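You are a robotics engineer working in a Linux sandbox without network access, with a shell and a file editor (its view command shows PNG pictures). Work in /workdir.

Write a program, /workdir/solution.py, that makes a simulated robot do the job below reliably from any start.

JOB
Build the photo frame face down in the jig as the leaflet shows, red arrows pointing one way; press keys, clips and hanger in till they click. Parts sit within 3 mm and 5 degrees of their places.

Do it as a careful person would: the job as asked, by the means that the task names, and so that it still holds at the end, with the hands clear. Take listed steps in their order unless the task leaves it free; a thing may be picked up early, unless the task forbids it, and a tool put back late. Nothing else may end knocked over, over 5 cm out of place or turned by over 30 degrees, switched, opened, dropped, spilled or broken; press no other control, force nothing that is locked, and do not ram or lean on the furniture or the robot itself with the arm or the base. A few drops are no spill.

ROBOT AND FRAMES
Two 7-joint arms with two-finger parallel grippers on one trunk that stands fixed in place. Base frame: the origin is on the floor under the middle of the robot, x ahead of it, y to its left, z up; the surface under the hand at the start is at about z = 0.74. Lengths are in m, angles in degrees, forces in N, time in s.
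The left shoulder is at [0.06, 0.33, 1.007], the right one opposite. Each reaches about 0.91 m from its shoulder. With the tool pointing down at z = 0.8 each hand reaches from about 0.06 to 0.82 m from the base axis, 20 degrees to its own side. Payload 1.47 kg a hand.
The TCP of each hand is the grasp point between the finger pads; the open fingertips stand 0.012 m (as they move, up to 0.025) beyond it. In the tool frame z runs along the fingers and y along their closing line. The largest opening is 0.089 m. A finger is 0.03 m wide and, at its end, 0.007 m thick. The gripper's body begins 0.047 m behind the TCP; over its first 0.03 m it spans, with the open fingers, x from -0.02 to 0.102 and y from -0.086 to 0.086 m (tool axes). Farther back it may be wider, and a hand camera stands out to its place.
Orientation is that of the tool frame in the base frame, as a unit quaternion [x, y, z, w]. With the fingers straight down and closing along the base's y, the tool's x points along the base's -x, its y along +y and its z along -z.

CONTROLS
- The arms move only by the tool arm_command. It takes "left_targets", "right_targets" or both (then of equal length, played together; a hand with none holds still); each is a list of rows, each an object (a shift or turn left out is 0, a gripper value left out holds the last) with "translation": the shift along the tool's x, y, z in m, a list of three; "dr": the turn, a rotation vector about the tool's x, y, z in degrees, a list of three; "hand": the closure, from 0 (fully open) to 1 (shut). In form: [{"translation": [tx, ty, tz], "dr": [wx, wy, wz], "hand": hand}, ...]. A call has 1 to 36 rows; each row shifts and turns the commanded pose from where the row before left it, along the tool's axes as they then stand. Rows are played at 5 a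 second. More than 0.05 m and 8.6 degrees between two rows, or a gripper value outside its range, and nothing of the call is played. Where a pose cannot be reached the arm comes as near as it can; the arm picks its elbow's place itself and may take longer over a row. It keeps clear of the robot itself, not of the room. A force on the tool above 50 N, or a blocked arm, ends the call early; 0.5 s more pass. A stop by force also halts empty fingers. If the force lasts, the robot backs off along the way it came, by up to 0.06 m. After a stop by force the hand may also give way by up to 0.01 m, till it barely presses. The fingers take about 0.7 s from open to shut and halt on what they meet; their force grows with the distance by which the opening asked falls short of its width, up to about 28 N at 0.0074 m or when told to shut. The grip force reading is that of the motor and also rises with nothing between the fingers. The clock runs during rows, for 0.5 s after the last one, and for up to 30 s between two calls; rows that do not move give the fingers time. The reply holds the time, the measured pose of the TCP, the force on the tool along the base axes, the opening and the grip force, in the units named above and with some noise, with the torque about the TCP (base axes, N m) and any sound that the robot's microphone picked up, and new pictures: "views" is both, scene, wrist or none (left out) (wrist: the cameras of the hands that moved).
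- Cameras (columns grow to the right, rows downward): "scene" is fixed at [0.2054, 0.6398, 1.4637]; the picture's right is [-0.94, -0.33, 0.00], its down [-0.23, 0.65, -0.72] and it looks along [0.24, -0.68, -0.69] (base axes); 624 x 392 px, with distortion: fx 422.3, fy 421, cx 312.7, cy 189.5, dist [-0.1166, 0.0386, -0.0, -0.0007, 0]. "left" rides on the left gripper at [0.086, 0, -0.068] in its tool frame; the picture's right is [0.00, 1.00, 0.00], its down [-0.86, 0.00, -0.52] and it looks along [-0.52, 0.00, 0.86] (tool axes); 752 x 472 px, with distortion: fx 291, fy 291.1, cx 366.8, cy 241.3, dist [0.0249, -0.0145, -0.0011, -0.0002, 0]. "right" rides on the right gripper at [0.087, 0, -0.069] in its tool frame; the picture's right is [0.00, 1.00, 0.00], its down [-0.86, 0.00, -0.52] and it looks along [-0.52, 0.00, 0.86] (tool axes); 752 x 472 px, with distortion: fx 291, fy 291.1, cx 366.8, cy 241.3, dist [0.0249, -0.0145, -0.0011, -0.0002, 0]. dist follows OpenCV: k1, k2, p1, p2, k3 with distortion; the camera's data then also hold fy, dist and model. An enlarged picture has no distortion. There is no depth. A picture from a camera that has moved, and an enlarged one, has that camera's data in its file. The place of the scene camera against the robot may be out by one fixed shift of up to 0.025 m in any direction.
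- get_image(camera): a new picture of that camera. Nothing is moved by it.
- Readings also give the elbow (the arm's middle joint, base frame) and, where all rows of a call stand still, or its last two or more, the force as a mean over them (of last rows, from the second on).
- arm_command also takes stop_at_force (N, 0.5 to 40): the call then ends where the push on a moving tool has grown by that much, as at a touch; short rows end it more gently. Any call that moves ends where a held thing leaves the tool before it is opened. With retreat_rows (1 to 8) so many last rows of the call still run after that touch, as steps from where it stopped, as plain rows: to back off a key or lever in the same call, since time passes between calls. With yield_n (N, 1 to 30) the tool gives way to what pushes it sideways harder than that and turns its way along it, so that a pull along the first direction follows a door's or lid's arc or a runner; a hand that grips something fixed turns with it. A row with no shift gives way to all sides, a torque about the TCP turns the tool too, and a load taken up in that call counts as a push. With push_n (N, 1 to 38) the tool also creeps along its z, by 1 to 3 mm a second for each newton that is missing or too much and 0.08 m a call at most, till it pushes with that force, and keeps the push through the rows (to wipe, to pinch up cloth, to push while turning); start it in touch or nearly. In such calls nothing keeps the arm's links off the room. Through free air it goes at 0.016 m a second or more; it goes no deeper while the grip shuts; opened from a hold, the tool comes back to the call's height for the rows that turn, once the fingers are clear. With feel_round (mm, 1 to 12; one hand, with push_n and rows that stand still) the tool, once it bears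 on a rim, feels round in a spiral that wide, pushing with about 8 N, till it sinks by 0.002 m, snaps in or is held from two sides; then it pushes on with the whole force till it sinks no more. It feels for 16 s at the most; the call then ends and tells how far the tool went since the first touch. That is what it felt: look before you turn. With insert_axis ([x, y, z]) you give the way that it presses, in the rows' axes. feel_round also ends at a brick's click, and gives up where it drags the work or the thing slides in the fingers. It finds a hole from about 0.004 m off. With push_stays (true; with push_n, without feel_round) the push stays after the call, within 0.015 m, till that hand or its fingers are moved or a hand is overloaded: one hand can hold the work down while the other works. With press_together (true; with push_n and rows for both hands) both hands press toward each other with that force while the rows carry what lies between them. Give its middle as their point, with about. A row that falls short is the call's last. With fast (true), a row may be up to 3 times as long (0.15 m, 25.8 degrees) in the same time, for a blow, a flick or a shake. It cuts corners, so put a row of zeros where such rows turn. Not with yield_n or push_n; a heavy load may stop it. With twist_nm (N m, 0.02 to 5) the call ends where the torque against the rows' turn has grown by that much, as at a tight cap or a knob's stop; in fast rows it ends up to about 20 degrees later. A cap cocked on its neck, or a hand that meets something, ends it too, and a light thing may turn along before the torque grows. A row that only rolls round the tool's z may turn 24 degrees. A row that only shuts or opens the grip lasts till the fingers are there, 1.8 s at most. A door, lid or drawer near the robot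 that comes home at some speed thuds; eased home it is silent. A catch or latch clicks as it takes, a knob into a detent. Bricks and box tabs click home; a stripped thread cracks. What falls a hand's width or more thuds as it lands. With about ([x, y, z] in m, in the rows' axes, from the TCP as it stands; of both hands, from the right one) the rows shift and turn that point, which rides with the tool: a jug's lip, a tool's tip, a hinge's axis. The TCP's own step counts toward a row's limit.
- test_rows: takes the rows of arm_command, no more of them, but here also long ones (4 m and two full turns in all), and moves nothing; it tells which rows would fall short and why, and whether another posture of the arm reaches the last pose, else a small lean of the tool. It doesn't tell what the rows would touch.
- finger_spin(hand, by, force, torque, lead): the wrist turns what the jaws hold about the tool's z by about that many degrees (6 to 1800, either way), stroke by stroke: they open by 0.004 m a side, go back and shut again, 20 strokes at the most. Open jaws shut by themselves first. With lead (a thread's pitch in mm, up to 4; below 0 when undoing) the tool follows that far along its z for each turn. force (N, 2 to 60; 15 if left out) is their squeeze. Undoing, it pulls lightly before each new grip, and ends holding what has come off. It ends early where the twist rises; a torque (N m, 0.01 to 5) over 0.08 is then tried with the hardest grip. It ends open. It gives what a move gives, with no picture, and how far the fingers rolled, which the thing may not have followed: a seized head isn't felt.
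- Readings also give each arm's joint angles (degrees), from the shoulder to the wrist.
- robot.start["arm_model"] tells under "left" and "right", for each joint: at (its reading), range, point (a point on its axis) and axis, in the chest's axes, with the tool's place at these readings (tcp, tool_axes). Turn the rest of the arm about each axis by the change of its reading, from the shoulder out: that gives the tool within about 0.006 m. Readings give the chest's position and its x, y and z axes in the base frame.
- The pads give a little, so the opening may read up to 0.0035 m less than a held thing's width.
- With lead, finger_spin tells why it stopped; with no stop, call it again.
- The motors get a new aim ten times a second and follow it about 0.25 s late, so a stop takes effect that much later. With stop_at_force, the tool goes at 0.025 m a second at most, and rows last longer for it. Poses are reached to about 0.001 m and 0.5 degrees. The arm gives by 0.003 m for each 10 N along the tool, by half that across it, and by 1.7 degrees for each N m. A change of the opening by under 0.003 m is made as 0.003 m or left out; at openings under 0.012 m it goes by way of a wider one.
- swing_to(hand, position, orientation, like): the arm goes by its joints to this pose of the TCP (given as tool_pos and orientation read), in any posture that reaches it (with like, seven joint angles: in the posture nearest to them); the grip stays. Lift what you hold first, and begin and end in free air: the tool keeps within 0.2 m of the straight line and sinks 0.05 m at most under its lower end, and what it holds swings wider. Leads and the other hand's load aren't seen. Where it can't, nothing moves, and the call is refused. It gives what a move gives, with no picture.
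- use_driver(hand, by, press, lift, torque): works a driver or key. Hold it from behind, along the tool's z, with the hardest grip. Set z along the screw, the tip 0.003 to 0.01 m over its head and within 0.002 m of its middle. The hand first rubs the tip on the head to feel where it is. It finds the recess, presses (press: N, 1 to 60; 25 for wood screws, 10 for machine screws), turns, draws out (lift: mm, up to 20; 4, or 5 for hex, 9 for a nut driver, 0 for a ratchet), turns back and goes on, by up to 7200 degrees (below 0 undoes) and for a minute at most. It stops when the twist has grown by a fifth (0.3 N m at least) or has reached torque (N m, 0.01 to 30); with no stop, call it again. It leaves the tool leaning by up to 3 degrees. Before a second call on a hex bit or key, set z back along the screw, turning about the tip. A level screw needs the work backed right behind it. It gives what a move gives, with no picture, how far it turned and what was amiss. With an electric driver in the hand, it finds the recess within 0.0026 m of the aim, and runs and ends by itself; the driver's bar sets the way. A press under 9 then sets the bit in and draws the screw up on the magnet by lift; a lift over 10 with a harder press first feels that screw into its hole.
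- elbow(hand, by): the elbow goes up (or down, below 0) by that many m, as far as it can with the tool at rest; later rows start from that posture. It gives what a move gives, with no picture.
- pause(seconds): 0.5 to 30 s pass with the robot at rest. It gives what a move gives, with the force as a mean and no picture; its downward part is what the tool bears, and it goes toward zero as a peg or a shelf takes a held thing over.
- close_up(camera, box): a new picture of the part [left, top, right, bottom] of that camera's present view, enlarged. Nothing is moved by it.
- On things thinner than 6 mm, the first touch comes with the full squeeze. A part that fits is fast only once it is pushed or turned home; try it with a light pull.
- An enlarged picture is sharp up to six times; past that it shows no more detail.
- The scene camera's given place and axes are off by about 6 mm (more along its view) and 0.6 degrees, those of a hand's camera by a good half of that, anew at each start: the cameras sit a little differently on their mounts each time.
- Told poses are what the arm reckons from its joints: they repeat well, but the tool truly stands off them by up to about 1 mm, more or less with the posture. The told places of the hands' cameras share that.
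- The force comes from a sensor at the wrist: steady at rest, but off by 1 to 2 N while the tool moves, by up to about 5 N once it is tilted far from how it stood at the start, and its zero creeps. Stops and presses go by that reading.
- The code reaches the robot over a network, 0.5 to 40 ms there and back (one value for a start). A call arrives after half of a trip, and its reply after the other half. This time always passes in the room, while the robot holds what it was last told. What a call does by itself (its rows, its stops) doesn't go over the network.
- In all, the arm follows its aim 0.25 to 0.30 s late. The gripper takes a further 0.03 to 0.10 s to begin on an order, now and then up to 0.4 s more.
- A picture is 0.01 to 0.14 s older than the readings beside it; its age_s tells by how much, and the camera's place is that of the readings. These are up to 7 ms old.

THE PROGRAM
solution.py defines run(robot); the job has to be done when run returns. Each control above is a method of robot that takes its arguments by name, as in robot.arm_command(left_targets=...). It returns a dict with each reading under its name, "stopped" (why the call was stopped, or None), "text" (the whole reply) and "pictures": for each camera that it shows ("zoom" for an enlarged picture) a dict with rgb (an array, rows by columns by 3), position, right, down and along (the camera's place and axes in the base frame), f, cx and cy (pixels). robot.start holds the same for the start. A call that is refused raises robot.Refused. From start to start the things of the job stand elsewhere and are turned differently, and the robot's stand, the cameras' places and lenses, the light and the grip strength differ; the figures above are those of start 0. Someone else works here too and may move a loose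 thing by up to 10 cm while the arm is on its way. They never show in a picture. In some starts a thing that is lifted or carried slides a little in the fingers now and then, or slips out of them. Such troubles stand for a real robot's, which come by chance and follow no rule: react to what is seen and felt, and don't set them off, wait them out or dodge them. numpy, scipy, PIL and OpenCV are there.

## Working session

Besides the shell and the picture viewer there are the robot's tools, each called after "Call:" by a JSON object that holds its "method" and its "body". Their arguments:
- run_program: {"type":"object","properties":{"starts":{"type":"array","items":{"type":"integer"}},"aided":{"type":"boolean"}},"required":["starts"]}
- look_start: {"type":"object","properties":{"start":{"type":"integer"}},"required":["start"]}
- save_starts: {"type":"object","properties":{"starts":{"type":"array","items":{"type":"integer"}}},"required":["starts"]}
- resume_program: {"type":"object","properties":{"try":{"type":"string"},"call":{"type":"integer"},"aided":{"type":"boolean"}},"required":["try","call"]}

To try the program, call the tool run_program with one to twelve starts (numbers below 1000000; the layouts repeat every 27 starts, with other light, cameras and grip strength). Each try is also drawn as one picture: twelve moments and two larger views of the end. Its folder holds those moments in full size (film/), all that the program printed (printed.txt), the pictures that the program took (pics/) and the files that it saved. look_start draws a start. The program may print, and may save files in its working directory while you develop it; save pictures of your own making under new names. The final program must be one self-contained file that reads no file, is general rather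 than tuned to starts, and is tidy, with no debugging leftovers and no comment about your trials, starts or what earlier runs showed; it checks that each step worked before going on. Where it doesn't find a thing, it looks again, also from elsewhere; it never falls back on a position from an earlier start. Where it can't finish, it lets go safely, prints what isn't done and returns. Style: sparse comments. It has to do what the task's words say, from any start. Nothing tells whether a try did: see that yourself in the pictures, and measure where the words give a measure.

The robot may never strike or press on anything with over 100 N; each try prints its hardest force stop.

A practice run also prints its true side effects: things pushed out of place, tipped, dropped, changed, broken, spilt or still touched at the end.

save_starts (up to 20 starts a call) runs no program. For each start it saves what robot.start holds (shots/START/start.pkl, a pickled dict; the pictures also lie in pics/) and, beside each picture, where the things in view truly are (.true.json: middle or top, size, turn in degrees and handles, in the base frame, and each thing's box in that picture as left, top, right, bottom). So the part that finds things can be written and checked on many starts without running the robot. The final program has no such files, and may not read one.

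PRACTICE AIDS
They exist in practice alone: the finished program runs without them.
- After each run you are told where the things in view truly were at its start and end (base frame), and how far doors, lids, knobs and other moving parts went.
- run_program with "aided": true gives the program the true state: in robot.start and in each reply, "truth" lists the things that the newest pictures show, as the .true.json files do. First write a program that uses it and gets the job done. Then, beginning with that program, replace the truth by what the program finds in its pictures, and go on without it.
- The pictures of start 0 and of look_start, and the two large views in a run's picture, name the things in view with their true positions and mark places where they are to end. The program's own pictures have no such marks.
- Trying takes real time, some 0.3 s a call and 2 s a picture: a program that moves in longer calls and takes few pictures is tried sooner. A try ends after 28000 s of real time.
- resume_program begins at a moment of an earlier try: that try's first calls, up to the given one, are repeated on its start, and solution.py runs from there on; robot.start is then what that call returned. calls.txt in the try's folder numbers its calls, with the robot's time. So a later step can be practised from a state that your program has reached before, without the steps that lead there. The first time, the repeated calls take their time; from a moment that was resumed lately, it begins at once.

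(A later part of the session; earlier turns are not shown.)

```bash
cd /workdir && cat src/d_parts.py src/e_grasp.py src/h_hands.py
```

```text
# ---------------------------------------------------------------- the kit (sizes in mm)

def at(x=0, y=0, z=0, yaw=0):
    return pose(turn(EZ, yaw), np.array([x, y, z]) * MM)


def arc(radius, centre=(0, 0), span=(0, 330), count=12):
    a = np.radians(np.linspace(*span, count))
    return np.column_stack([np.cos(a), np.sin(a)]) * radius + centre


def level(outline, z):
    return ring(np.column_stack([outline, np.full(len(outline), z)]) * MM)


def oblong(x, y):
    return np.array([[x[0], y[0]], [x[1], y[0]], [x[1], y[1]], [x[0], y[1]]], float)


def rounded(x, y, z, radius):
    spans = np.array([x, y, z], float)
    return np.vstack([block(*(spans + np.outer(1 - keep, [radius, -radius]))) for keep in np.eye(3)])


def pin(radius, length, x=0):
    return np.vstack([prism(arc(radius, (x, 0)), 1 - length, 0), prism(arc(radius / 2, (x, 0)), -length, -1)])


def quarters(P):
    return [P * [i, j, 1] for i in (1, -1) for j in (1, -1)]


def surface(P, step):
    points = []
    for a, b, c in P[ConvexHull(P).simplices]:
        n = int(np.ceil(max(norm(b - a), norm(c - a), norm(c - b)) / step))
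        u, v = np.array([(i, j) for i in range(n + 1) for j in range(n + 1 - i)]).T[:, :, None] / n
        points.append(a + u * (b - a) + v * (c - a))
    points = np.vstack(points)
    return np.vstack([P, points[np.unique(np.round(points / step), axis=0, return_index=True)[1]]])


class Grip:
    """A way to close on the points P along an axis; patch is what the pads can bear on."""

    def __init__(self, axis, P, worth=0.0):
        self.axis, self.width, self.worth = axis, np.ptp(P @ axis), worth
        self.patch = P - np.outer(P @ axis - (P @ axis).min() - self.width / 2, axis)
        self.centre = self.patch.mean(0)


def faces(axis, x, y, z, worth=0.0):
    """The grip on those two faces of a block that lie across the axis."""
    grip = Grip(axis, block(x, y, z), worth)
    grip.patch = skin(grip.patch.round(7), max(0.001, np.ptp(grip.patch) / 60))
    return grip


class Kind:
    """A kind of part; twins are the turns that leave it looking the same."""

    def __init__(self, name, pieces, grips=(), twins=(), shade=None, edges=None, boxes=None):
        self.name, self.grips, self.shade = name, grips, shade
        self.solid = Solid(pieces, shade)
        self.model = self.solid if edges is None else Wire(np.vstack(edges), shade)
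        self.rim = None if edges is None else edges[0][:, 0, :2] / MM
        self.boxes = boxes or pieces
        self.twins = [np.eye(4)] + [pose(turn(axis, 180)) for axis in twins]
        self.middle = (self.solid.points.min(0) + self.solid.points.max(0)) / 2
        self.size = np.ptp(self.solid.points, axis=0)
        self.skin = np.vstack([surface(P, 0.003 if edges else 0.001) for P in self.solid.pieces])


def rail_kind(name, half):
    def strip(y, z):
        return prism([(s * (half - 18 + v), v) for v in y for s in (1, -1)], *z)
    along, across = np.array([[1, 1], [-1, 1]]) / np.sqrt(2)
    notch = np.array([-3.33 * along, -5.3 * along + 8.2 * across, 5.3 * along + 8.2 * across, 3.33 * along])
    end = np.vstack([(half - 30, -12), notch + (half - 15, 3), (half, 18)])
    pieces = [strip((-6, 18), (0, 20)), strip((-12, -6), (4, 20)), strip((-18, -12), (7, 12))]
    return Kind(name, pieces, [faces(EY, (31 - half, half - 31), (-12, 18), (12.5, 20))],
                edges=[level(np.vstack([end, end[::-1] * [-1, 1]]), 20), level(arc(1.9, (0, -3)), 20)],
                boxes=pieces[1:] + [strip((y, y + 8), (0, 20)) for y in (-6, 2, 10)])


def sheet_kind(name, thickness, arrow=None, holes=(), shade=None):
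    edges = [oblong((-76, 76), (-51, 51))] + [arc(1.85, hole) for hole in holes]
    if arrow is not None:
        edges.append([(arrow + 8, 0), (arrow - 8, 8), (arrow - 8, -8)])
    kind = Kind(name, [block((-76, 76), (-51, 51), (0, thickness))], twins=[EZ] if arrow is None else [],
                shade=shade, edges=[level(e, thickness) for e in edges])
    kind.arrow = arrow
    return kind


def landmarks(segments):
    """Holes count threefold, as no other edge can be taken for theirs."""
    holes = segments[norm(segments[:, 0] - segments[:, 1]) < 0.0012]
    return Wire(np.vstack([segments, holes, holes]))


LONG_RAIL, SHORT_RAIL = rail_kind("long rail", 107), rail_kind("short rail", 82)
GLASS, PHOTO = sheet_kind("glass", 2, shade="clear"), sheet_kind("photo", 2, 55)
BACK = sheet_kind("back", 3.5, 23, [(50.5, 18), (50.5, -18)])
KEY = Kind("key", [prism([(0, 2.85), (0, -2.85), (x, 4.83), (x, -4.83)], -5.85, 5.85) for x in (7.9, -7.9)],
           [faces(EX, (-7.9, 7.9), (-4.83, 4.83), (-5.85, 5.85), 0.1),
            faces(EY, (-7.9, 7.9), (-4.83, 4.83), (-5.85, 5.85))], [EX, EY, EZ], "dark")
KEY.grips[1].patch = KEY.grips[1].patch[np.abs(KEY.grips[1].patch[:, 0]) > 0.0075]
CLIP = Kind("clip", [prism(np.vstack([arc(np.array([5.35, 4.6]), (0, -1.4), (180, 360), 9),
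                                      arc(np.array([4.15, 3.6]), (0, 16.6), (0, 180), 9)]), 0, 2),
                     rounded((-2.47, 2.47), (-4.9, 8.95), (1.5, 9.9), 0.5), pin(1.7, 7)],
            [faces(EX, (-2.47, 2.47), (-4.5, 8.5), (2.5, 9.5), 0.1), faces(EY, (-2, 2), (-4.9, 8.95), (2.5, 9.5)),
             faces(EY, (-0.3, 0.3), (-1.7, 1.7), (-6, -0.5), 0.1), faces(EX, (-1.7, 1.7), (-0.3, 0.3), (-6, -0.5)),
             faces(EY, (-1.5, 1.5), (-6, 20.2), (0, 2)), faces(EX, (-5.3, 5.3), (-2, 2), (0, 2), -0.3)], shade="dark")
HANGER = Kind("hanger", [block((-23, 23), (-4.5, 4.5), (0, 0.8)), rounded((-12, 12), (-4, 4), (0.3, 6.9), 0.6),
                         pin(1.6, 3, 18), pin(1.6, 3, -18)],
              [faces(EY, (-11.5, 11.5), (-4, 4), (1.2, 6.4), 0.2), faces(EX, (-12, 12), (-3.5, 3.5), (1.2, 6.4)),
               faces(EX, (-23, 23), (-4.5, 4.5), (0, 0.8)), faces(EY, (-23, 23), (-4.5, 4.5), (0, 0.8))], [EZ], "brass")
RAILS, SHEETS, SMALL = (LONG_RAIL, SHORT_RAIL), (GLASS, PHOTO, BACK), (KEY, CLIP, HANGER)

# Places in the jig's frame (on the mat under its middle, x along its arrow), in the leaflet's order.
RAIL_PLACES = [(LONG_RAIL, at(0, -64, 10, 180)), (LONG_RAIL, at(0, 64, 10, 0)),
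               (SHORT_RAIL, at(89, 0, 10, -90)), (SHORT_RAIL, at(-89, 0, 10, 90))]
KEY_PLACES = [(KEY, at(92 * i, 67 * j, 24, -45 * i * j)) for i in (1, -1) for j in (-1, 1)]
SHEET_PLACES = [(GLASS, at(z=22)), (PHOTO, at(z=24)), (BACK, at(z=26))]
CLIP_PLACES = [(CLIP, T @ at(0, -3, 20, 180)) for _, T in RAIL_PLACES]
HANGER_PLACES = [(HANGER, at(50.5, 0, 29.5, 90))]
FRAME_EDGES = landmarks(np.vstack([apply(T, kind.model.segments) for kind, T in RAIL_PLACES]))
BACK_MARKS = landmarks(apply(SHEET_PLACES[2][1], BACK.model.segments[4:]))

JIG_BLOCKS = quarters(block((107.35, 117.4), (50.3, 92.4), (10, 22))) + quarters(block((75.3, 107.4), (82.35, 92.4), (10, 22)))
JIG_EDGES = Wire(np.vstack(quarters(np.array([
    [[110.4, 50.3, 22], [110.4, 82, 22]], [[117.4, 50.3, 22], [117.4, 92.4, 22]], [[107.35, 50.3, 19], [107.35, 82, 19]],
    [[110.4, 50.3, 22], [117.4, 50.3, 22]], [[75.3, 85.4, 22], [107, 85.4, 22]], [[75.3, 92.4, 22], [117.4, 92.4, 22]],
    [[75.3, 82.35, 19], [107, 82.35, 19]], [[75.3, 85.4, 22], [75.3, 92.4, 22]]]) * MM)))
MAT = (-180, 150), (-430, 430)
JIG_PLATE = (-132, 132), (-97, 97)
HOLDERS = [((-164, -116), (-319, -135.5)), ((-152, -128), (-410, -350))]
RESTS = {GLASS: at(85, -215, 25, 90), PHOTO: at(-45, -215, 25, 90), BACK: at(25, -370, 25, 0)}
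GROUND = [block((-700, 900), (-1500, 1500), (-200, -8.5)), block(*MAT, (-50, 0))]
BARS = [apply(T, block((25 * s, 34.5 * s), (-21.5, 21.5), (-27, 0))) for T in RESTS.values() for s in (1, -1)]
FIXTURES = ([block(*JIG_PLATE, (-20, 10))] + JIG_BLOCKS + [block(*holder, (-20, 10)) for holder in HOLDERS]
            + quarters(block((132, 143), (70, 108), (-20, 10))) + quarters(block((105, 143), (97, 108), (-20, 10))) + BARS)
STORES = {kind: np.array([x, y, 5]) * MM for kind, (x, y) in {
    LONG_RAIL: (0, 270), SHORT_RAIL: (0, 270), KEY: (-100, 250), GLASS: (85, -215), PHOTO: (-45, -215),
    BACK: (25, -370), CLIP: (-110, -230), HANGER: (-110, -350)}.items()}
# ---------------------------------------------------------------- ways to hold a part

SPARE = 0.0055


class Grasp:
    """The tool's pose G in the part's frame, with the width between the pads."""

    def __init__(self, G, width, worth, arm=None):
        self.G, self.width, self.worth, self.arm = G, width, worth, arm
        self.opening = width + SPARE


def pad_places(kind, grip, R):
    """Places of the TCP, with the tool's axes R, at which the pads bear on the grip; and their worth."""
    patch, body = (grip.patch - grip.centre) @ R, (kind.skin - grip.centre) @ R
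    proud = body[np.abs(body[:, 1]) > grip.width / 2 + 0.00035]
    reach = np.abs(patch[:, 0]).max() + HALF_FINGER
    step, in_sight, standoff = (0.001, -0.006, 0.001) if kind in SMALL else (0.005, 0, 0.0022)
    places, worths = [np.zeros((0, 3))], [np.zeros(0)]
    for x in np.arange(-(reach // step), reach // step + 1) * step:
        inside = HALF_FINGER - np.abs(patch[:, 0] - x)
        if inside.max() < 0.002:
            continue
        under = patch[inside > 0, 2]
        stop = proud[np.abs(proud[:, 0] - x) < HALF_FINGER + 0.0018, 2].min(initial=1) - standoff
        tips = np.arange(min(stop, under.max() + 0.004), under.min() + 0.002, -0.0006)
        depth = np.minimum(inside, tips[:, None] - patch[:, 2])
        held = ramp(depth, 0, 0.002) + 1e-9
        weight = held / held.sum(1, keepdims=True)
        spread = np.sqrt(np.abs(weight @ norm(patch) ** 2 - norm(weight @ patch) ** 2))
        worths.append(grip.worth + 1.5 * ramp(depth.max(1), 0.001, 0.005) + 0.4 * held.mean(1)
                      + 0.5 * ramp(spread, 0, 0.006) - 8 * abs(x - in_sight))
        places.append(grip.centre + (x * EX + np.outer(tips - fingertip(grip.width), EZ)) @ R.T)
    order = np.argsort(-np.concatenate(worths), kind="stable")
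    return np.vstack(places)[order], np.concatenate(worths)[order]


def best_grasp(kind, grip, R, scenes, margin):
    """The best grasp with the tool's axes R that keeps clear in all scenes: (part's pose, obstacles)."""
    places, worths = pad_places(kind, grip, R)
    wide, thick = 0.015 + margin, (grip.width + SPARE) / 2 + 0.006 + margin
    soles = np.array([[x, side * y, fingertip(grip.width)] for x in np.linspace(-wide, wide, 7)
                      for y in np.linspace(grip.width / 2, thick, 3) for side in (1, -1)]) @ R.T
    refused = np.full((1, 3), np.inf)
    for i in range(0, np.sum(worths > 0.7), 100):
        points = (places[i:i + 100, None] + soles).reshape(-1, 3)
        free = np.all([boxes.distance(apply(T, points), 0.002) > 0.0009 for T, boxes in scenes], 0)
        for k in i + np.flatnonzero(free.reshape(-1, len(soles)).all(1)):
            if norm(refused - places[k]).min() > 0.002 and worths[k] > 0.7:
                grasp = Grasp(pose(R, places[k]), grip.width, worths[k])
                if all(hand_room(boxes, T @ grasp.G, gap) > 0.0005 for T, boxes in scenes for gap in (grasp.opening, grip.width)):
                    return grasp
                refused = np.vstack([refused, places[k]])
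                if len(refused) > 30:
                    return None
    return None


def grasps(arms, kind, grips, down, scenes, margin=0.0015, most_lean=40):
    """Grasps from about the direction down (part's frame) that an arm can take in all scenes, best first."""
    found, ideal = [], 0
    for lean in sorted(range(-most_lean, most_lean + 1, 10), key=abs):
        if found and max(g.worth for g in found) > ideal - 0.012 * abs(lean) - 0.25:
            break
        for grip, flip in itertools.product(grips, (1, -1)):
            if abs(grip.axis @ down) > 0.72:
                continue
            R = axes(flip * grip.axis, down - grip.axis * (grip.axis @ down)) @ turn(EY, lean)
            slope = min(-(T[:3, :3] @ R)[2, 2] for T, _ in scenes)
            grasp = best_grasp(kind, grip, R, scenes, margin) if slope > 0.64 else None
            for arm in arms if grasp else ():
                postures = [arm.posture_for([T @ grasp.G, backed(T @ grasp.G, 0.06), raised(T @ grasp.G, 0.06)]) for T, _ in scenes]
                if all(q is not None and arm.links_clear(q) for q in postures):
                    cost = 0.012 * abs(lean) + 1 - slope + 0.5 * sum(map(arm.strain, postures)) + arm.reluctance(scenes[0][0] @ grasp.G)
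                    found.append(Grasp(grasp.G, grip.width, grasp.worth - cost, arm))
                    ideal = max(ideal, grasp.worth)
    return sorted(found, key=lambda g: -g.worth)


def rough_grips(kind, T):
    """Level grips on the whole part, whatever faces they meet."""
    points = np.vstack([kind.solid.points, kind.skin[::len(kind.skin) // 150]])
    grips = [Grip(turn(EZ, yaw)[:, 0] @ T[:3, :3], points) for yaw in range(0, 180, 15)]
    for grip, before, after in zip(grips, np.roll(grips, 1), np.roll(grips, -1)):
        grip.worth = -15 * grip.width - 60 * abs(before.width - after.width)
    return [grip for grip in grips if grip.width < 0.05]
# ---------------------------------------------------------------- taking, passing and putting down

NIP = 0.0007


def lowest(T, points):
    return apply(T, points)[:, 2].min()


def reaches(view, P, *millimetres):
    return [max(2, r * view.pixels_per_mm(P)) for r in millimetres]


def refit(model, views, T, sigma, P, frame=None, widest=2.5):
    """Fit a model that is known to lie within a few mm of T, at the scale of the views at the point P."""
    steps = reaches(views[-1], P, *widest * np.array([1, 0.7, 0.45, 0.25, 0.15, 0.08]))
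    if len(views) == 1 and frame is None:
        sigma = (*sigma[:2], 0.05, *sigma[3:])
    return fit(model, views, T, sigma, steps, frame, slack=0.15, within=max(1.3, 0.15 * views[-1].pixels_per_mm(P)))


class Hands(Bench):
    def two_views(self, arm, hover, then, gap, P, span):
        """Arrive at hover by way of a second viewpoint; gives a view of the point P from each."""
        views = []
        arm.tried.append(then[0])
        for way in np.array([-EX, EY, -EY]) @ hover[:3, :3].T:
            if way[2] > -0.6 and not views:
                try:
                    arm.travel(shifted(hover, 0.05 * np.r_[way[:2], max(way[2], 0.2)]), [hover] + then, gap)
                except NoWay:
                    continue
                arm.rest()
                views.append(arm.zoom(P, span))
        arm.travel(hover, then, gap)
        arm.rest()
        return views + [arm.zoom(P, span)]

    def shut_on(self, arm, kind, width):
        arm.set_gap(0, 4)
        least, most = (0.0012, 0.05) if width is None else (width - 0.0022, width + 0.0025)
        if not least < arm.gap < most:
            raise Failed(f"the fingers did not close on the {kind.name}")

    def let_go(self, arm):
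        arm.held = None
        arm.set_gap(min(arm.gap + 0.006, OPEN))
        arm.withdraw(-arm.T[:3, 2] * 0.016)

    def rise(self, arm):
        arm.follow([arm.aloft(arm.aim, EZ, arm.gap, 0.005)], step=0.012)

    def close_in(self, arm, T):
        """Move the open fingers along their length to T, stopping at a touch."""
        near = backed(T, 0.024)
        arm.follow([near], step=0.015)
        arm.settle(near)
        if arm.touch(T[:3, 2] * 0.024, 3.5, 0.002):
            if (T[:3, 3] - arm.T[:3, 3]) @ T[:3, 2] > 0.0018:
                raise Failed("the fingers met something on their way")
            T = shifted(T, T[:3, 2] * ((arm.T[:3, 3] - T[:3, 3]) @ T[:3, 2] - 0.0006))
        arm.settle(T, tries=2)

    def nip(self, arm, seen, grasp):
        """From a hold of a standing key, change to a hold of its very top; gives the key's pose."""
        centred, length = arm.T, fingertip(grasp.width) + KEY.size[2] / 2
        arm.set_gap(grasp.opening)
        arm.follow([raised(arm.aim, seen[2, 3] + length + 0.003 - centred[2, 3])])
        arm.set_gap(0.009)
        if not arm.touch(-EZ * 0.0065, 1.5, 0.0004):
            raise Failed("the key's top is not felt")
        seen = raised(seen, arm.T[2, 3] - fingertip(arm.gap) - KEY.size[2] / 2 - seen[2, 3])
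        T = pose((seen @ grasp.G)[:3, :3], [*centred[:2, 3], seen[2, 3] + length - NIP])
        T[:3, :3] = axes(T[:3, 1], -EZ)
        arm.follow([raised(arm.aim, 0.002)])
        arm.set_gap(grasp.opening)
        for attempt in range(24):
            arm.settle(T, 0, 1)
            _, across, along = np.abs(apply(inv(T), arm.T[:3, 3]))
            if across < 0.00025 + 0.00002 * attempt and along < 0.00015:
                self.shut_on(arm, KEY, grasp.width)
                return seen
        raise Failed("the fingers do not come to rest at the key's top")

    def pick(self, part, grasp, rough=False, by_top=False):
        arm, kind = grasp.arm, part.kind
        self.use(arm)
        self.forget(part)
        self.last_seen = part.centre
        T = part.T @ grasp.G
        hover = arm.aloft(T, -T[:3, 2], grasp.opening, 0.055)
        views = self.two_views(arm, hover, [T], grasp.opening, part.centre, 0.02 + kind.size.max())
        seen, score = refit(kind.model, views, part.T, (2, 2, 1.2, 1, 1, 1.5), part.centre)
        if score < 0.55:
            raise Failed(f"the {kind.name} is not where it was")
        self.close_in(arm, seen @ grasp.G)
        self.shut_on(arm, kind, None if rough else grasp.width)
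        self.take_hold(arm, kind, self.nip(arm, seen, grasp) if by_top else seen, grasp)
        self.rise(arm)
        arm.check_hold()

    def take_hold(self, arm, kind, seen, grasp):
        """The pads centre the part between them; along them it stays as it was seen."""
        miss = apply(inv(arm.T), (seen @ grasp.G)[:3, 3]) * [1, 0, 1]
        arm.held, arm.in_hand = kind, shifted(inv(grasp.G), miss)

    def look_in_hand(self, arm):
        """See whether the part has slid in the fingers."""
        arm.check_hold()
        kind = arm.held
        centre = apply(arm.in_hand, kind.middle)
        view = arm.zoom(apply(arm.T, centre), 0.012 + kind.size.max() * (1 if kind in SMALL else 2))
        view.blockers = view.blockers.only("own")
        expected, P = view.tool @ arm.in_hand, apply(view.tool, centre)
        if kind in RAILS:
            frame, sigma, widest, good, leeway = view.tool, (2, 0.1, 1.5, 0.4, 3, 0.4), 2.5, 0.86, 0.015
            starts = [turned(shifted(expected, expected[:3, 0] * d * MM), turn(frame[:3, 1], pitch), P)
                      for d in sorted(range(-80, 81, 5), key=abs) for pitch in (0, -5, 5, -10, 10)]
        else:
            frame, sigma, widest, good, leeway = axes(view.tool[:3, 1], P - view.eye), (0.6, 0.1, 0.1, 0.4, 1.5, 0.4), 1.2, 0.75, 0.0018
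            starts = [shifted(expected, frame[:, 0] * d * MM) for d in (0, -2, 2, -4, 4)]
        T, score = expected, 0
        for start in starts:
            slid, rival = refit(kind.model, [view], start, sigma, P, frame, widest)
            if rival > score + (0.03 if kind in RAILS else 0.12):
                T, score = slid, rival
            if score > good:
                break
        if score > 0.35:
            arm.in_hand = inv(view.tool) @ T
        if score < good - 0.4 or norm(apply(T, kind.middle) - P) > leeway:
            raise Failed(f"the {kind.name} has slid in the fingers")

    def set_down(self, arm):
        """Lay what the hand holds on a free patch of the mat, within easy reach of both arms."""
        self.use(arm)
        kind, G = arm.held, inv(arm.in_hand)
        attitude = np.eye(3) if G[2, 2] < -0.7 else downward(0) @ arm.in_hand[:3, :3]
        things = self.room.without("ground")
        spots = [apply(self.J, [x * MM, y * MM, 0]) for x in range(-135, 106, 30) for y in range(-385, 386, 35)]
        facing = heading(arm.T[:, 0]) - heading(attitude @ G[:3, 0])
        for P in sorted(spots, key=lambda P: max(norm(P - a.shoulder) for a in self.arms) + 2 * max(0.38 - P[0], 0)):
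            for yaw in sorted(range(0, 360, 45), key=lambda a: abs(wrap(a - facing))):
                S = pose(turn(EZ, yaw) @ attitude, P)
                T = raised(S @ G, P[2] - lowest(S @ G, arm.outline(arm.gap)))
                points = apply(T @ arm.in_hand, kind.skin[::7])
                if things.distance(points).min() < (0.035 if kind in SMALL else 0.018) or hand_room(things, T, arm.gap + 0.008) < 0.003:
                    continue
                try:
                    arm.travel(arm.aloft(T, EZ, arm.gap), [T])
                except NoWay:
                    continue
                arm.follow([raised(T, 0.025)])
                arm.touch(-EZ * 0.028, 2.5, 0.0015)
                self.last_seen = points.mean(0)
                self.let_go(arm)
                return self.rise(arm)
        raise NoWay(f"no free place for the {kind.name}")

    def meeting(self, give, take):
        """The part's pose in the air over the jig at which one hand can give it and the other take it."""
        a, b = give.G[:3, 2], take.G[:3, 2]
        across = unit(a - b) * -give.arm.side
        down = a + b if norm(a + b) > 0.1 else take.G[:3, 0]
        upright = axes(across, across * (across @ down) - down).T
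        fingers = apply(take.G, EZ * fingertip(take.width))
        rolls = (0, -20, 20, -40) if norm(a + b) > 0.6 else range(-150, 181, 30)
        best = (np.inf, None)
        for roll, yaw, tip in sorted(itertools.product(rolls, (0, 25, -25), (0, 20, -20)), key=lambda r: abs(r[0]) / 3 + abs(r[1]) + abs(r[2])):
            R = turn(EZ, yaw) @ turn(EX, tip) @ turn(EY, roll) @ upright
            S = pose(R, self.J[:3, 3] + EX * np.clip(0.48 - self.J[0, 3], -0.04, 0.04) - R @ fingers)
            bottom = min(min(lowest(S @ g.G, hand_skin(g.opening)), backed(S @ g.G, 0.25)[2, 3] - 0.09) for g in (give, take))
            S = raised(S, self.J[2, 3] + 0.07 - bottom)
            postures = [g.arm.posture_for([S @ g.G, backed(S @ g.G, 0.06)]) for g in (give, take)]
            if any(q is None or not g.arm.links_clear(q) for g, q in zip((give, take), postures)):
                continue
            apart = cdist(give.arm.balls(postures[0]), take.arm.balls(postures[1])) - Arm.BERTHS - Arm.BERTHS[:, None]
            cost = give.arm.strain(postures[0]) + take.arm.strain(postures[1]) + 3 * (S[2, 3] - self.J[2, 3] - 0.08)
            if apart.min() > 0.02 and cost < best[0]:
                best = (cost, S)
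            if best[0] < 0.3:
                break
        return best[1]

    def hand_over(self, give, take, S):
        giver, taker, kind = give.arm, take.arm, give.arm.held
        giver.travel(S @ give.G, [backed(S @ give.G, 0.06)])
        giver.rest()
        giver.check_hold()
        S = self.jig_by[taker] @ inv(self.jig_by[giver]) @ giver.T @ giver.in_hand
        P = apply(S, kind.middle)
        views = self.two_views(taker, backed(S @ take.G, 0.05), [S @ take.G], take.opening, P, 0.025 + kind.size.max())
        model = kind.model if kind is HANGER else Solid(kind.solid.pieces)
        seen, score = refit(model, views, S, (1.5, 1.5, 0.3, 1, 1, 1), P, axes(taker.T[:3, 1], P - views[-1].eye), 3)
        if score < 0.4:
            raise Failed(f"the {kind.name} is not seen in the {giver.name} hand")
        try:
            self.close_in(taker, seen @ take.G)
            self.shut_on(taker, kind, take.width)
        except Failed:
            self.let_go(taker)
            taker.follow([backed(taker.aim, 0.04)])
            raise
        self.take_hold(taker, kind, seen, take)
        self.let_go(giver)
        giver.follow([backed(giver.aim, 0.045)])
        self.use(taker)
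        taker.check_hold()

    def turn_over(self, arm):
        """Pass the key to the other hand by its free end, and stand it on the mat the other way up."""
        width = KEY.size[0]
        give = Grasp(inv(arm.in_hand), width, 0, arm)
        for side in (1, -1):
            take = Grasp(pose(axes(side * EX, EZ), -EZ * fingertip(width)), width, 0, arm.other)
            S = self.meeting(give, take)
            if S is not None:
                self.hand_over(give, take, S)
                return self.set_down(arm.other)
        raise NoWay("the hands cannot meet")

    # ---- choosing how to take a part

    def direct_grasp(self, part, place, grips, margin=0.0015, most_lean=40):
        """A grasp in which the part can be both lifted and put in its place."""
        kind, others = part.kind, self.room.without(part)
        goal = raised(self.J @ place, 0.007 * (kind is KEY))
        options = [(g, T) for T in [part.T @ twin for twin in kind.twins] if T[2, 2] > 0.45
                   for g in grasps(self.arms, kind, grips, -EZ, [(T, others), (goal, others)], margin, most_lean)[:1]]
        if options:
            grasp, part.T = max(options, key=lambda option: option[0].worth)
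            return grasp

    def handover_grasps(self, part, place):
        """Grasps for one hand to lift the part and the other to take it over, and where they meet."""
        kind, others = part.kind, self.room.without(part)
        goal = raised(self.J @ place, 0.0054 * (kind is KEY))
        for giver in self.arms_for(part.centre):
            pairs = []
            for take in grasps([giver.other], kind, kind.grips[:1], -EZ, [(goal, others)])[:3]:
                for T in [part.T @ twin for twin in kind.twins]:
                    crowded = others.without()
                    for gap in (take.width, take.opening):
                        crowded.put(gap, T @ take.G, [P + 0.002 * np.sign(P - P.mean(0)) for P in hand_blocks(gap)])
                    pairs += [(give, take, T) for give in grasps([giver], kind, kind.grips, -T[2, :3], [(T, crowded)])[:3]]
            for give, take, T in sorted(pairs, key=lambda pair: -pair[0].worth - pair[1].worth)[:8]:
                S = self.meeting(give, take)
                if S is not None:
                    part.T = T
                    return give, take, S

    def take(self, part, place):
        """Get the part into a hand that can put it in its place; gives that arm, or None if it was only moved."""
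        kind, scenes = part.kind, [(part.T, self.room.without(part))]
        grasp = self.direct_grasp(part, place, kind.grips[:2], 0.003) or self.direct_grasp(part, place, kind.grips[:2])
        if grasp:
            self.pick(part, grasp)
            return grasp.arm
        plan = kind in SMALL and part.T[2, 2] < 0.9 and self.handover_grasps(part, place)
        if plan:
            self.pick(part, plan[0])
            self.hand_over(*plan)
            return plan[1].arm
        for grips in (kind.grips, rough_grips(kind, part.T)):
            for grasp in grasps(self.arms, kind, grips, -part.T[2, :3], scenes)[:1]:
                self.pick(part, grasp, rough=True)
                return self.set_down(grasp.arm)
        raise Failed(f"no way to take the {kind.name}")

    def take_key(self, part, place):
        """A key's ends look alike, but it clicks only with the right one up; held by its very top, it can be tried."""
        ends = KEY.grips[:1]
        grasp = abs(part.T[2, 2]) > 0.99 and self.direct_grasp(part, place, ends, most_lean=0)
        if grasp:
            self.pick(part, grasp, by_top=True)
            return grasp.arm
        arm = self.take(part, place)
        if arm and part.tumbled and grasps(self.arms, KEY, ends, -EZ, [(raised(self.J @ place, 0.007), self.room)], most_lean=0):
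            return self.set_down(arm)
        return arm
```

```bash
cd /workdir && cat src/i_build.py
```

```text
# ---------------------------------------------------------------- building the frame

ENTRY = {KEY: 0.012, CLIP: 0.007, HANGER: 0.003}
PINCH_DEPTH = 0.011
RIM = 0.03


class Pinch:
    """Fingers pitched down over and under a sheet's edge, which lies toward -inward in the sheet's frame."""

    def __init__(self, kind, inward, along, pitch, flip):
        self.inward, self.pitch, self.flip, self.thickness = inward, pitch, flip, kind.size[2]
        self.hinge = np.cross(EZ, inward)
        self.length, self.width = abs(inward @ kind.size), abs(self.hinge @ kind.size)
        self.edge = -inward * self.length / 2 + self.hinge * along
        a = np.radians(pitch)
        self.opening = 0.002 + (self.thickness + 0.002 + PINCH_DEPTH * np.sin(a)) / np.cos(a)
        self.open = self.tool(pitch, self.opening, 0.002)
        self.shut = self.tool(0, self.thickness, 0)

    def tool(self, pitch, gap, play):
        R = turn(self.hinge, pitch)
        ahead, up = R @ self.inward, R @ EZ
        return pose(axes(self.flip * up, ahead), self.edge + up * (gap / 2 - play) - ahead * (fingertip(gap) - PINCH_DEPTH))

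    def propped(self, S, pitch):
        """The sheet at S, with the held edge raised about the far one."""
        return S @ shifted(turned(np.eye(4), turn(self.hinge, pitch), self.inward * self.length / 2), -self.inward * 0.002)

    def entering(self, S, rim, sense):
        """The propped sheet's way into the rebate: it starts turned, so that its corners clear the sides."""
        end, inward = self.propped(S, self.pitch), S[:3, :3] @ self.inward
        pivot = apply(end, self.inward * self.length / 2) - inward * (rim - S[2, 3]) / 2 / np.tan(np.radians(self.pitch))
        return [shifted(turned(end, expm(EZ * a), pivot), -inward * (self.width / 2 * abs(np.sin(a)) + 0.003))
                for a in np.linspace(sense * np.arccos(1 - 0.0065 / self.width), 0, 12)] + [end]

    def lowering(self, S, G, rim):
        """Tool poses and openings that let the held edge down on the lower pad, till that is just over rim."""
        a, start = np.radians(self.pitch), self.propped(S, self.pitch)
        edge, along = apply(inv(G), self.edge), self.hinge @ G[:3, :3]
        depth = fingertip(self.thickness) - edge[2] + edge[0] * along[2] / along[0]
        last = np.degrees(np.arcsin((rim + 0.001 - S[2, 3] + depth * np.sin(a) + 0.007 * np.cos(a)) / self.length))
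        poses, gaps = [], []
        for pitch in np.linspace(self.pitch, last, 24):
            bend = np.radians(self.pitch - pitch)
            gaps.append(depth * np.tan(bend) + self.thickness / np.cos(bend) + 0.004)
            way = apply(self.propped(S, pitch), self.edge) - apply(start, self.edge) + start[:3, 2] * (gaps[-1] - self.thickness) / 2
            poses.append(backed(shifted(start @ G, way), fingertip(gaps[-1]) - fingertip(self.thickness)))
        return poses, gaps


class Builder(Hands):
    """pending, once a part has been let go at its place, is what is left to do to get it home."""

    def __init__(self, robot):
        super().__init__(robot)
        self.last_seen = self.pending = None
        self.faults = []

    def jig_in(self, views, marks, J, P):
        """The jig's pose, about J, as the marks round the point P show it in the views; and their support."""
        about, model = pose(J[:3, :3], P), Wire(marks.segments - apply(inv(J), P))
        sigma = (1, 1, 0.9, 0.05, 0.05, 0.8 if marks is BACK_MARKS else 0.3)
        fits = [refit(model, views, shifted(about, [x, y, 0]), sigma, P, widest=1.4)
                for x, y in [(0, 0), *arc(0.0016, span=(0, 300), count=6)]]
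        seen, score = max(fits, key=lambda f: f[1] - 10 * norm(f[0][:3, 3] - P))
        return seen @ inv(about) @ J, score

    def sight_place(self, arm, place, marks, height, span):
        """Hover over the place, and give the tool's pose for it as this hand's camera sees place and part."""
        T = self.J @ place @ inv(arm.in_hand)
        P = apply(self.J, [*place[:2, 3], RIM])
        views = self.two_views(arm, arm.aloft(T, EZ, arm.gap, height), [T], None, P, span)
        for view in views:
            view.blockers = view.blockers.only("own", "held", *[n for n, (k, _) in self.home.items() if marks is JIG_EDGES or k is CLIP])
        J, score = self.jig_in(views, marks, self.J, P)
        self.look_in_hand(arm)
        if score < 0.5:
            self.located = False
            raise Failed(f"the place for the {arm.held.name} does not look as it should")
        return J @ place @ inv(arm.in_hand)

    # ---- rails

    def put_rail(self, arm, place):
        """Come down a little outside the mitres of the neighbours, then between the jig's corners."""
        T = self.sight_place(arm, place, JIG_EDGES, 0.04, 0.4)
        outward = (self.J @ place)[:3, 1]
        above = shifted(T, EZ * 0.024 + outward * 0.002)
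        arm.follow([above], step=0.012)
        arm.settle(above)
        for way in (-EZ * 0.011, -EZ * 0.002 - outward * 0.0021, -EZ * 0.016):
            if arm.touch(way, 5):
                break
        for radius in (0.0012, 0.0018, 0.0024):
            if 0.002 < arm.T[2, 3] - T[2, 3] < 0.022:
                arm.ease()
                arm.wiggle(radius)
                arm.touch(raised(T, -0.005)[:3, 3] - arm.aim[:3, 3], 6)
        arm.ease()
        arm.check_hold()
        seated = arm.T[2, 3] - T[2, 3] < 0.0025
        if seated:
            self.pending = lambda: True
            self.let_go(arm)
        else:
            arm.withdraw(EZ * 0.02)
        self.rise(arm)
        return seated

    # ---- keys, clips and hanger

    def dab(self, arm, T, depth):
        """Come down on the pose T till something is met, at most depth under it; gives the sideways drift."""
        above = raised(T, 0.003)
        arm.follow([raised(arm.aim, max(above[2, 3] - arm.aim[2, 3], 0)), above], step=0.01)
        arm.settle(above, 0.0003)
        start = arm.T
        arm.touch(-EZ * (0.003 + depth), 4, 0.0007)
        arm.check_hold()
        return (arm.T - start)[:2, 3]

    def peck(self, arm, T, entry):
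        """Set the part down again and again, each time where its hole most likely is; tells whether it went in."""
        spots = np.array(list(itertools.product(np.arange(-15, 16) * 0.0002, repeat=2)))

        def caught(at_spots):
            return np.exp(-(cdist(spots, at_spots) / 0.00055) ** 4)
        odds, drift, mouth = (1 + (norm(spots) / 0.001) ** 2) ** -2, np.zeros(2), raised(T, entry)
        if arm.held is HANGER:
            drift = self.dab(arm, shifted(mouth, -self.J[:3, 0] * 0.005), 0.005) / 2
            mouth[2, 3] = arm.T[2, 3]
        for _ in range(18):
            spot = spots[np.argmax(odds @ caught(spots))]
            drift = (drift + self.dab(arm, shifted(mouth, [*spot - drift, 0]), entry + 0.005)) / 2
            if mouth[2, 3] - arm.T[2, 3] > min(entry / 3, 0.0025):
                return True
            odds *= 1 - 0.9 * caught([(arm.T - mouth)[:2, 3]])[:, 0]
        return False

    def put_small(self, arm, place):
        kind, clicks = arm.held, arm.clicks
        T = self.sight_place(arm, place, BACK_MARKS if kind is HANGER else FRAME_EDGES, ENTRY[kind] + 0.02, 0.06)
        top = apply(arm.in_hand, EZ * kind.solid.points[:, 2].max())
        entered = self.peck(arm, T, ENTRY[kind])
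        if entered and kind is KEY and fingertip(arm.gap) - top[2] > 3 * NIP:
            arm.push(8, 4)
            arm.push(1, 5)
            self.pending = functools.partial(self.press_key, apply(T, top), clicks)
        elif entered and arm.push_home(clicks):
            self.pending = lambda: True
        if self.pending:
            self.let_go(arm)
        else:
            arm.withdraw(EZ * 0.016)
        self.rise(arm)
        if entered and kind is KEY and not self.pending:
            self.turn_over(arm)
            raise Failed("the key had to be turned over")
        return bool(self.pending)

    def feel_down(self, P, gap=0.0, sides=None, arms=None):
        """Set the fingertips down at the point P, leaning ones with their lower edge; gives the arm and the height met."""
        for lean, arm in itertools.product((0, 8, 16, 24), arms or self.arms_for(P)):
            outward = heading(P - arm.shoulder)
            for side in sorted(sides or [outward], key=lambda a: abs(wrap(a - outward))):
                T = pose(downward(side) @ turn(EY, lean), P) @ pose(None, [HALF_FINGER * (lean > 0), 0, -fingertip(gap)])
                if arm.posture_for([raised(T, 0.04), raised(T, -0.01)]) is not None:
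                    self.use(arm)
                    arm.travel(arm.aloft(T, EZ, gap), [T], gap)
                    arm.follow([raised(T, 0.012)], gap, still=2)
                    arm.settle(raised(T, 0.012), 0.0007)
                    arm.touch(-EZ * 0.025, 2, 0.0008)
                    return arm, P[2] + arm.T[2, 3] - T[2, 3]
        raise NoWay(f"no arm reaches {P.round(3)}")

    def press_key(self, top, clicks):
        """Press a key that stands in its slot with the shut fingertips till it clicks."""
        for _ in range(2):
            if self.active.clicks == clicks:
                arm, _ = self.feel_down(top)
                arm.push_home(clicks)
                arm.withdraw(EZ * 0.016)
                self.rise(arm)
        if self.active.clicks == clicks:
            self.faults.append("a key has not clicked")
        return True

    # ---- glass, photo and back

    def plan_pinch(self, part, place):
        """The arm, the pinch, the place (for the glass maybe turned round) and the tool's way with the sheet."""
        kind, others, options = part.kind, self.room.without(part), []
        for inward, flip, along in itertools.product((EX, -EX, EY, -EY), (1, -1), (0, 0.018, -0.018)):
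            for pitch in (40, 48, 56, 62):
                pinch = Pinch(kind, inward, along, pitch, flip)
                T = part.T @ pinch.open
                room = min(hand_room(others, backed(T, d), pinch.opening) for d in (0, 0.01, 0.02))
                for arm, twin in itertools.product(self.arms, kind.twins) if room > 0.0012 else ():
                    averted = max(0, arm.side * (twin[:3, :3] @ inward)[1])
                    cost = arm.reluctance(T) + 0.03 * pitch + 10 * abs(along) + 0.6 * averted - 200 * min(room, 0.003)
                    options.append((cost, arm, pinch, place @ twin))
                if room > 0.003:
                    break
        best = (np.inf,)
        for cost, arm, pinch, goal in sorted(options, key=lambda option: option[0]):
            T = part.T @ pinch.open
            lowering, gaps = pinch.lowering(self.J @ goal, pinch.shut, self.J[2, 3] + RIM)
            if cost > best[0] or hand_room(others, lowering[-1], gaps[-1]) < 0:
                continue
            there = [arm.aloft(T, -T[:3, 2], pinch.opening, 0.05), T, raised(T, pinch.length)]
            here = [raised(lowering[0], 0.04), lowering[0], lowering[-1]]
            postures = [arm.posture_for(there), arm.posture_for(here[::-1])]
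            if all(q is not None and arm.links_clear(q) for q in postures):
                way = there + sweep(there[-1], here[0])[1:-1] + here
                in_one = arm.posture_for(way) is not None
                cost += sum(map(arm.strain, postures)) + (0 if in_one else 0.7)
                best = min(best, (cost, arm, pinch, goal, way if in_one else there), key=lambda option: option[0])
        if len(best) == 1:
            raise Failed(f"no way to take the {kind.name}")
        return best[1:]

    def take_sheet(self, arm, part, pinch, way):
        kind = part.kind
        self.use(arm)
        self.forget(part)
        self.last_seen = part.centre
        views = self.two_views(arm, way[0], way[1:], pinch.opening, apply(part.T, pinch.edge), 0.25)
        seen, score = refit(kind.model, views, part.T, (1.5, 1.5, 0.7, 0.3, 0.3, 0.6), part.centre)
        if score < 0.6:
            raise Failed(f"the {kind.name} is not where it was")
        self.close_in(arm, seen @ pinch.open)
        arm.set_gap(0, 4)
        arm.held, arm.in_hand = kind, inv(pinch.shut)
        arm.check_hold()
        arm.follow([arm.aloft(arm.aim, EZ, pinch.thickness)], step=0.006)
        arm.check_hold()

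    def watch_sheet(self, arm):
        """Let the other hand's camera measure how the held sheet hangs; gives the jig's pose to go with that."""
        kind, watcher = arm.held, arm.other
        J = self.jig_by[watcher]
        expected = J @ inv(self.J) @ arm.T @ arm.in_hand
        views = self.close_views(expected[:3, 3] - EZ * 0.03, 0.27, 0.32, 2, watcher, expected[:3, 2])
        self.park(watcher)
        arm.check_hold()
        if not views:
            return self.J

        def fits(starts):
            return [refit(kind.model, views, T, (4, 4, 1.5, 1, 1, 4), T[:3, 3], T, 5) for T in starts]
        found = fits(turned(expected, turn(expected[:3, 2], swing), arm.T[:3, 3]) for swing in (0, 8, -8))
        if max(score for _, score in found) < 0.8:
            facing = copy.copy(views[0])
            facing.C = inv(expected) @ facing.C
            found += fits(expected @ T for T in flat_search(facing, 0, kind.rim, range(-45, 46, 3), None, 2, 0.003))
        seen, score = max(found, key=lambda f: f[1])
        if score < 0.6:
            return self.J
        arm.in_hand = inv(arm.T) @ self.J @ inv(J) @ seen
        for view in views:
            view.blockers = view.blockers.only("own", "hand", "links").put("sheet", seen, kind.boxes)
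        frame, score = self.jig_in(views, FRAME_EDGES, J, apply(J, EZ * RIM))
        return self.J @ inv(J) @ frame if score > 0.6 else self.J

    def carry_sheet(self, arm, pinch, S, rim):
        hover = arm.aloft(pinch.propped(S, pinch.pitch) @ inv(arm.in_hand), EZ, arm.gap)
        arm.travel(hover, pinch.lowering(S, pinch.shut, rim)[0][::23], step=0.025)
        arm.rest()
        arm.check_hold()

    def lay_down(self, arm, pinch, S, rim):
        """Set the far edge down, straighten it, let the held edge down, and draw the lower finger from under it."""
        G = inv(arm.in_hand)
        for sense in (1, -1, 0):
            way = [T @ G for T in pinch.entering(S, rim, sense)]
            hover = raised(way[0], arm.aim[2, 3] - way[0][2, 3])
            q = arm.rehearse(arm.q, [arm.aim, hover], arm.gap, -0.01)
            if q is not None and arm.rehearse(q, [hover] + way[::4]) is not None:
                break
        arm.follow([hover, raised(way[0], 0.012)], step=0.012, degrees=3)
        arm.settle(raised(way[0], 0.012))
        arm.touch(-EZ * 0.014, 1.5, 0.0006)
        arm.check_hold()
        floor = max(arm.T[2, 3] - way[0][2, 3], 0)
        arm.play([raised(T, floor + (rim - S[2, 3]) / 5) for T in way[:1] * 2 + way + way[-1:]])
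        arm.held = None
        arm.play(*pinch.lowering(raised(S, floor), G, rim))
        arm.follow([shifted(arm.aim, -S[:3, :3] @ pinch.inward * 0.015)], step=0.001)
        arm.follow([backed(raised(arm.aim, 0.02), 0.02)])
        self.rise(arm)

    def put_sheet(self, part, place):
        arm, pinch, place, way = self.plan_pinch(part, place)
        self.take_sheet(arm, part, pinch, way)
        rim = self.J[2, 3] + RIM
        try:
            self.carry_sheet(arm, pinch, self.J @ place, rim)
            S = self.watch_sheet(arm) @ place
        except NoWay:
            self.carry_sheet(arm, pinch, part.T, part.T[2, 3])
            self.lay_down(arm, pinch, part.T, part.T[2, 3])
            raise
        self.last_seen = S[:3, 3]
        self.lay_down(arm, pinch, S, rim)
        self.pending = functools.partial(self.seat_sheet, place[2, 3] + part.kind.size[2])

    def seat_sheet(self, top):
        """Feel whether the sheet lies flat in the rebate, its top at that height; if not, sweep it off the rails."""
        arm = self.arms_for(self.J[:3, 3])[0]
        for attempt in range(3):
            for _, rail in RAIL_PLACES if attempt else ():
                self.sweep_rail(rail)
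            heights = []
            for x, y in ((0, 88), (25, 26), (-25, -26)):
                self.use(arm)
                heights.append(self.feel_down(apply(self.J, [x * MM, arm.side * y * MM, RIM]), 0.06, (90, -90), [arm])[1])
                self.rise(arm)
            proud = np.array(heights[1:]) - heights[0] + RIM - top
            if proud.max() < 0.0013:
                return proud.min() > -0.0013
        return False

    def sweep_rail(self, rail):
        """Draw the spread fingertips inward just above a rail, as far as the rebate."""
        outward = heading((self.J @ rail)[:, 1])
        arm, _ = self.feel_down(apply(self.J @ rail, [0, 0.016, 0.02]), 0.06, (outward, outward - 180))
        tips = apply(inv(self.J @ rail) @ arm.T, [[x, 0, fingertip(arm.gap)] for x in (HALF_FINGER, -HALF_FINGER)])
        arm.settle(raised(arm.T, 0.0009), 0.0003)
        arm.touch(-(self.J @ rail)[:3, 1] * (tips[:, 1].min() + 0.0125), 3, 0.0008)
        self.rise(arm)

    # ---- the leaflet's steps

    def fit_part(self, part, place):
        """One attempt to bring the part to its place."""
        kind = part.kind
        if kind in SHEETS:
            return self.put_sheet(part, place)
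        arm = (self.take_key if kind is KEY else self.take)(part, place)
        put = self.put_rail if kind in RAILS else self.put_small
        if arm is not None:
            self.last_seen = apply(self.J @ place, kind.middle)
            if not any(put(arm, place) for _ in range(2)):
                raise Failed(f"the {kind.name} does not go in")

    def recover(self):
        """Get both hands empty and into free air."""
        for arm in sorted(self.arms, key=lambda a: a.held is not None):
            if arm.held is not None and arm.gap < 0.0009:
                self.last_seen = np.r_[apply(arm.T @ arm.in_hand, arm.held.middle)[:2], self.J[2, 3] + 0.005]
                arm.held = None
            if self.air.distance(apply(arm.T, arm.outline(arm.gap))).min() < 0.005:
                if arm.held is None:
                    self.let_go(arm)
                self.rise(arm)
            if arm.held is not None:
                self.set_down(arm)

    def find(self, kind, count):
        """The loose parts of a kind; looks first where one was last seen, else where the board holds them."""
        near, self.last_seen, before = self.last_seen, None, list(self.loose)
        for sheet in SHEETS[SHEETS.index(kind):] if kind in SHEETS else ():
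            if not self.known(sheet):
                self.inspect_flat(apply(self.J @ RESTS[sheet], sheet.middle), (sheet,), self.J @ RESTS[sheet])
                self.gather(sheet, 1, apply(self.J, STORES[sheet]) if near is None else near)
        self.gather(kind, count, apply(self.J, STORES[kind]) if near is None else near)
        if not self.known(kind):
            raise Hopeless(f"no {kind.name} is to be seen")
        for part in self.known(kind):
            part.tumbled |= part.centre[2] < self.J[2, 3] or (near is not None and part not in before)
        return self.known(kind)

    def misplaced(self, items):
        """Those of the parts that a look at the frame does not find in their places."""
        P = apply(self.J, EZ * RIM)
        views = self.close_views(P, 0.21, 0.3, 2)
        if not views:
            raise Failed("the frame cannot be looked at")
        J, _ = self.jig_in(views, JIG_EDGES, self.J, P)
        wrong = []
        for name, (kind, place) in items.items():
            S = J @ place
            seen, score = refit(kind.model, views, S, (2, 2, 1, 1, 1, 3), S[:3, 3], S)
            if score < 0.6 or norm(seen[:3, 3] - S[:3, 3]) > 0.0025 or angle(seen, S) > 4.5:
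                wrong.append(name)
        return wrong

    def advance(self, items):
        """Do the next thing for one step of the leaflet; tells whether the step is done."""
        self.recover()
        if not self.located:
            self.locate()
        missing = [name for name in items if name not in self.home]
        if not missing:
            wrong = self.misplaced(items) if items is STEPS[0] else []
            for name in wrong:
                self.last_seen = (self.J @ self.home.pop(name)[1])[:3, 3]
                self.room.drop(name)
            return not wrong
        kind, place = items[missing[0]]
        if self.pending is None:
            parts = self.find(kind, sum(items[name][0] is kind for name in missing))
            part = min(parts, key=lambda p: (p.tries, p.tumbled, norm(p.centre - (self.J @ place)[:3, 3])))
            part.tries += 1
            self.fit_part(part, place)
        if self.pending is not None:
            is_home, self.pending = self.pending(), None
            if not is_home:
                raise Failed(f"the {kind.name} is not home")
            self.home[missing[0]], self.last_seen = (kind, place), None
            self.room.put(missing[0], self.J @ place, kind.boxes)
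        return False

    def step(self, items):
        """Advance till the step is done, or a dozen attempts in a row have brought no part home."""
        attempts, most = 0, len(self.home)
        while attempts < 12:
            try:
                if self.advance(items):
                    return
            except Failed as trouble:
                print(f"Looking again: {trouble}.")
            attempts, most = (0, len(self.home)) if len(self.home) > most else (attempts + 1, most)
        raise Hopeless("too many attempts failed")

    def build(self):
        for items in STEPS:
            self.step(items)
        for name in self.misplaced({name: item for name, item in self.home.items() if item[0] in (*RAILS, CLIP, HANGER)}):
            del self.home[name]

    def stand_clear(self):
        for action in (self.recover, *[functools.partial(self.park, arm) for arm in self.arms]):
            try:
                action()
            except Failed as trouble:
                print(f"While standing clear: {trouble}.")


def numbered(places):
    return {kind.name + (f" {i + 1}" if len(places) > 1 else ""): (kind, T) for i, (kind, T) in enumerate(places)}


STEPS = [numbered(places) for places in (RAIL_PLACES, KEY_PLACES, *[[p] for p in SHEET_PLACES], CLIP_PLACES, HANGER_PLACES)]


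def run(robot):
    builder = Builder(robot)
    try:
        builder.build()
    except (Failed, Hopeless) as trouble:
        print(f"Stopped: {trouble}.")
    builder.stand_clear()
    missing = [name for items in STEPS for name in items if name not in builder.home] + builder.faults
    print("Not done: " + ", ".join(missing) + "." if missing else "The frame is built.")
```

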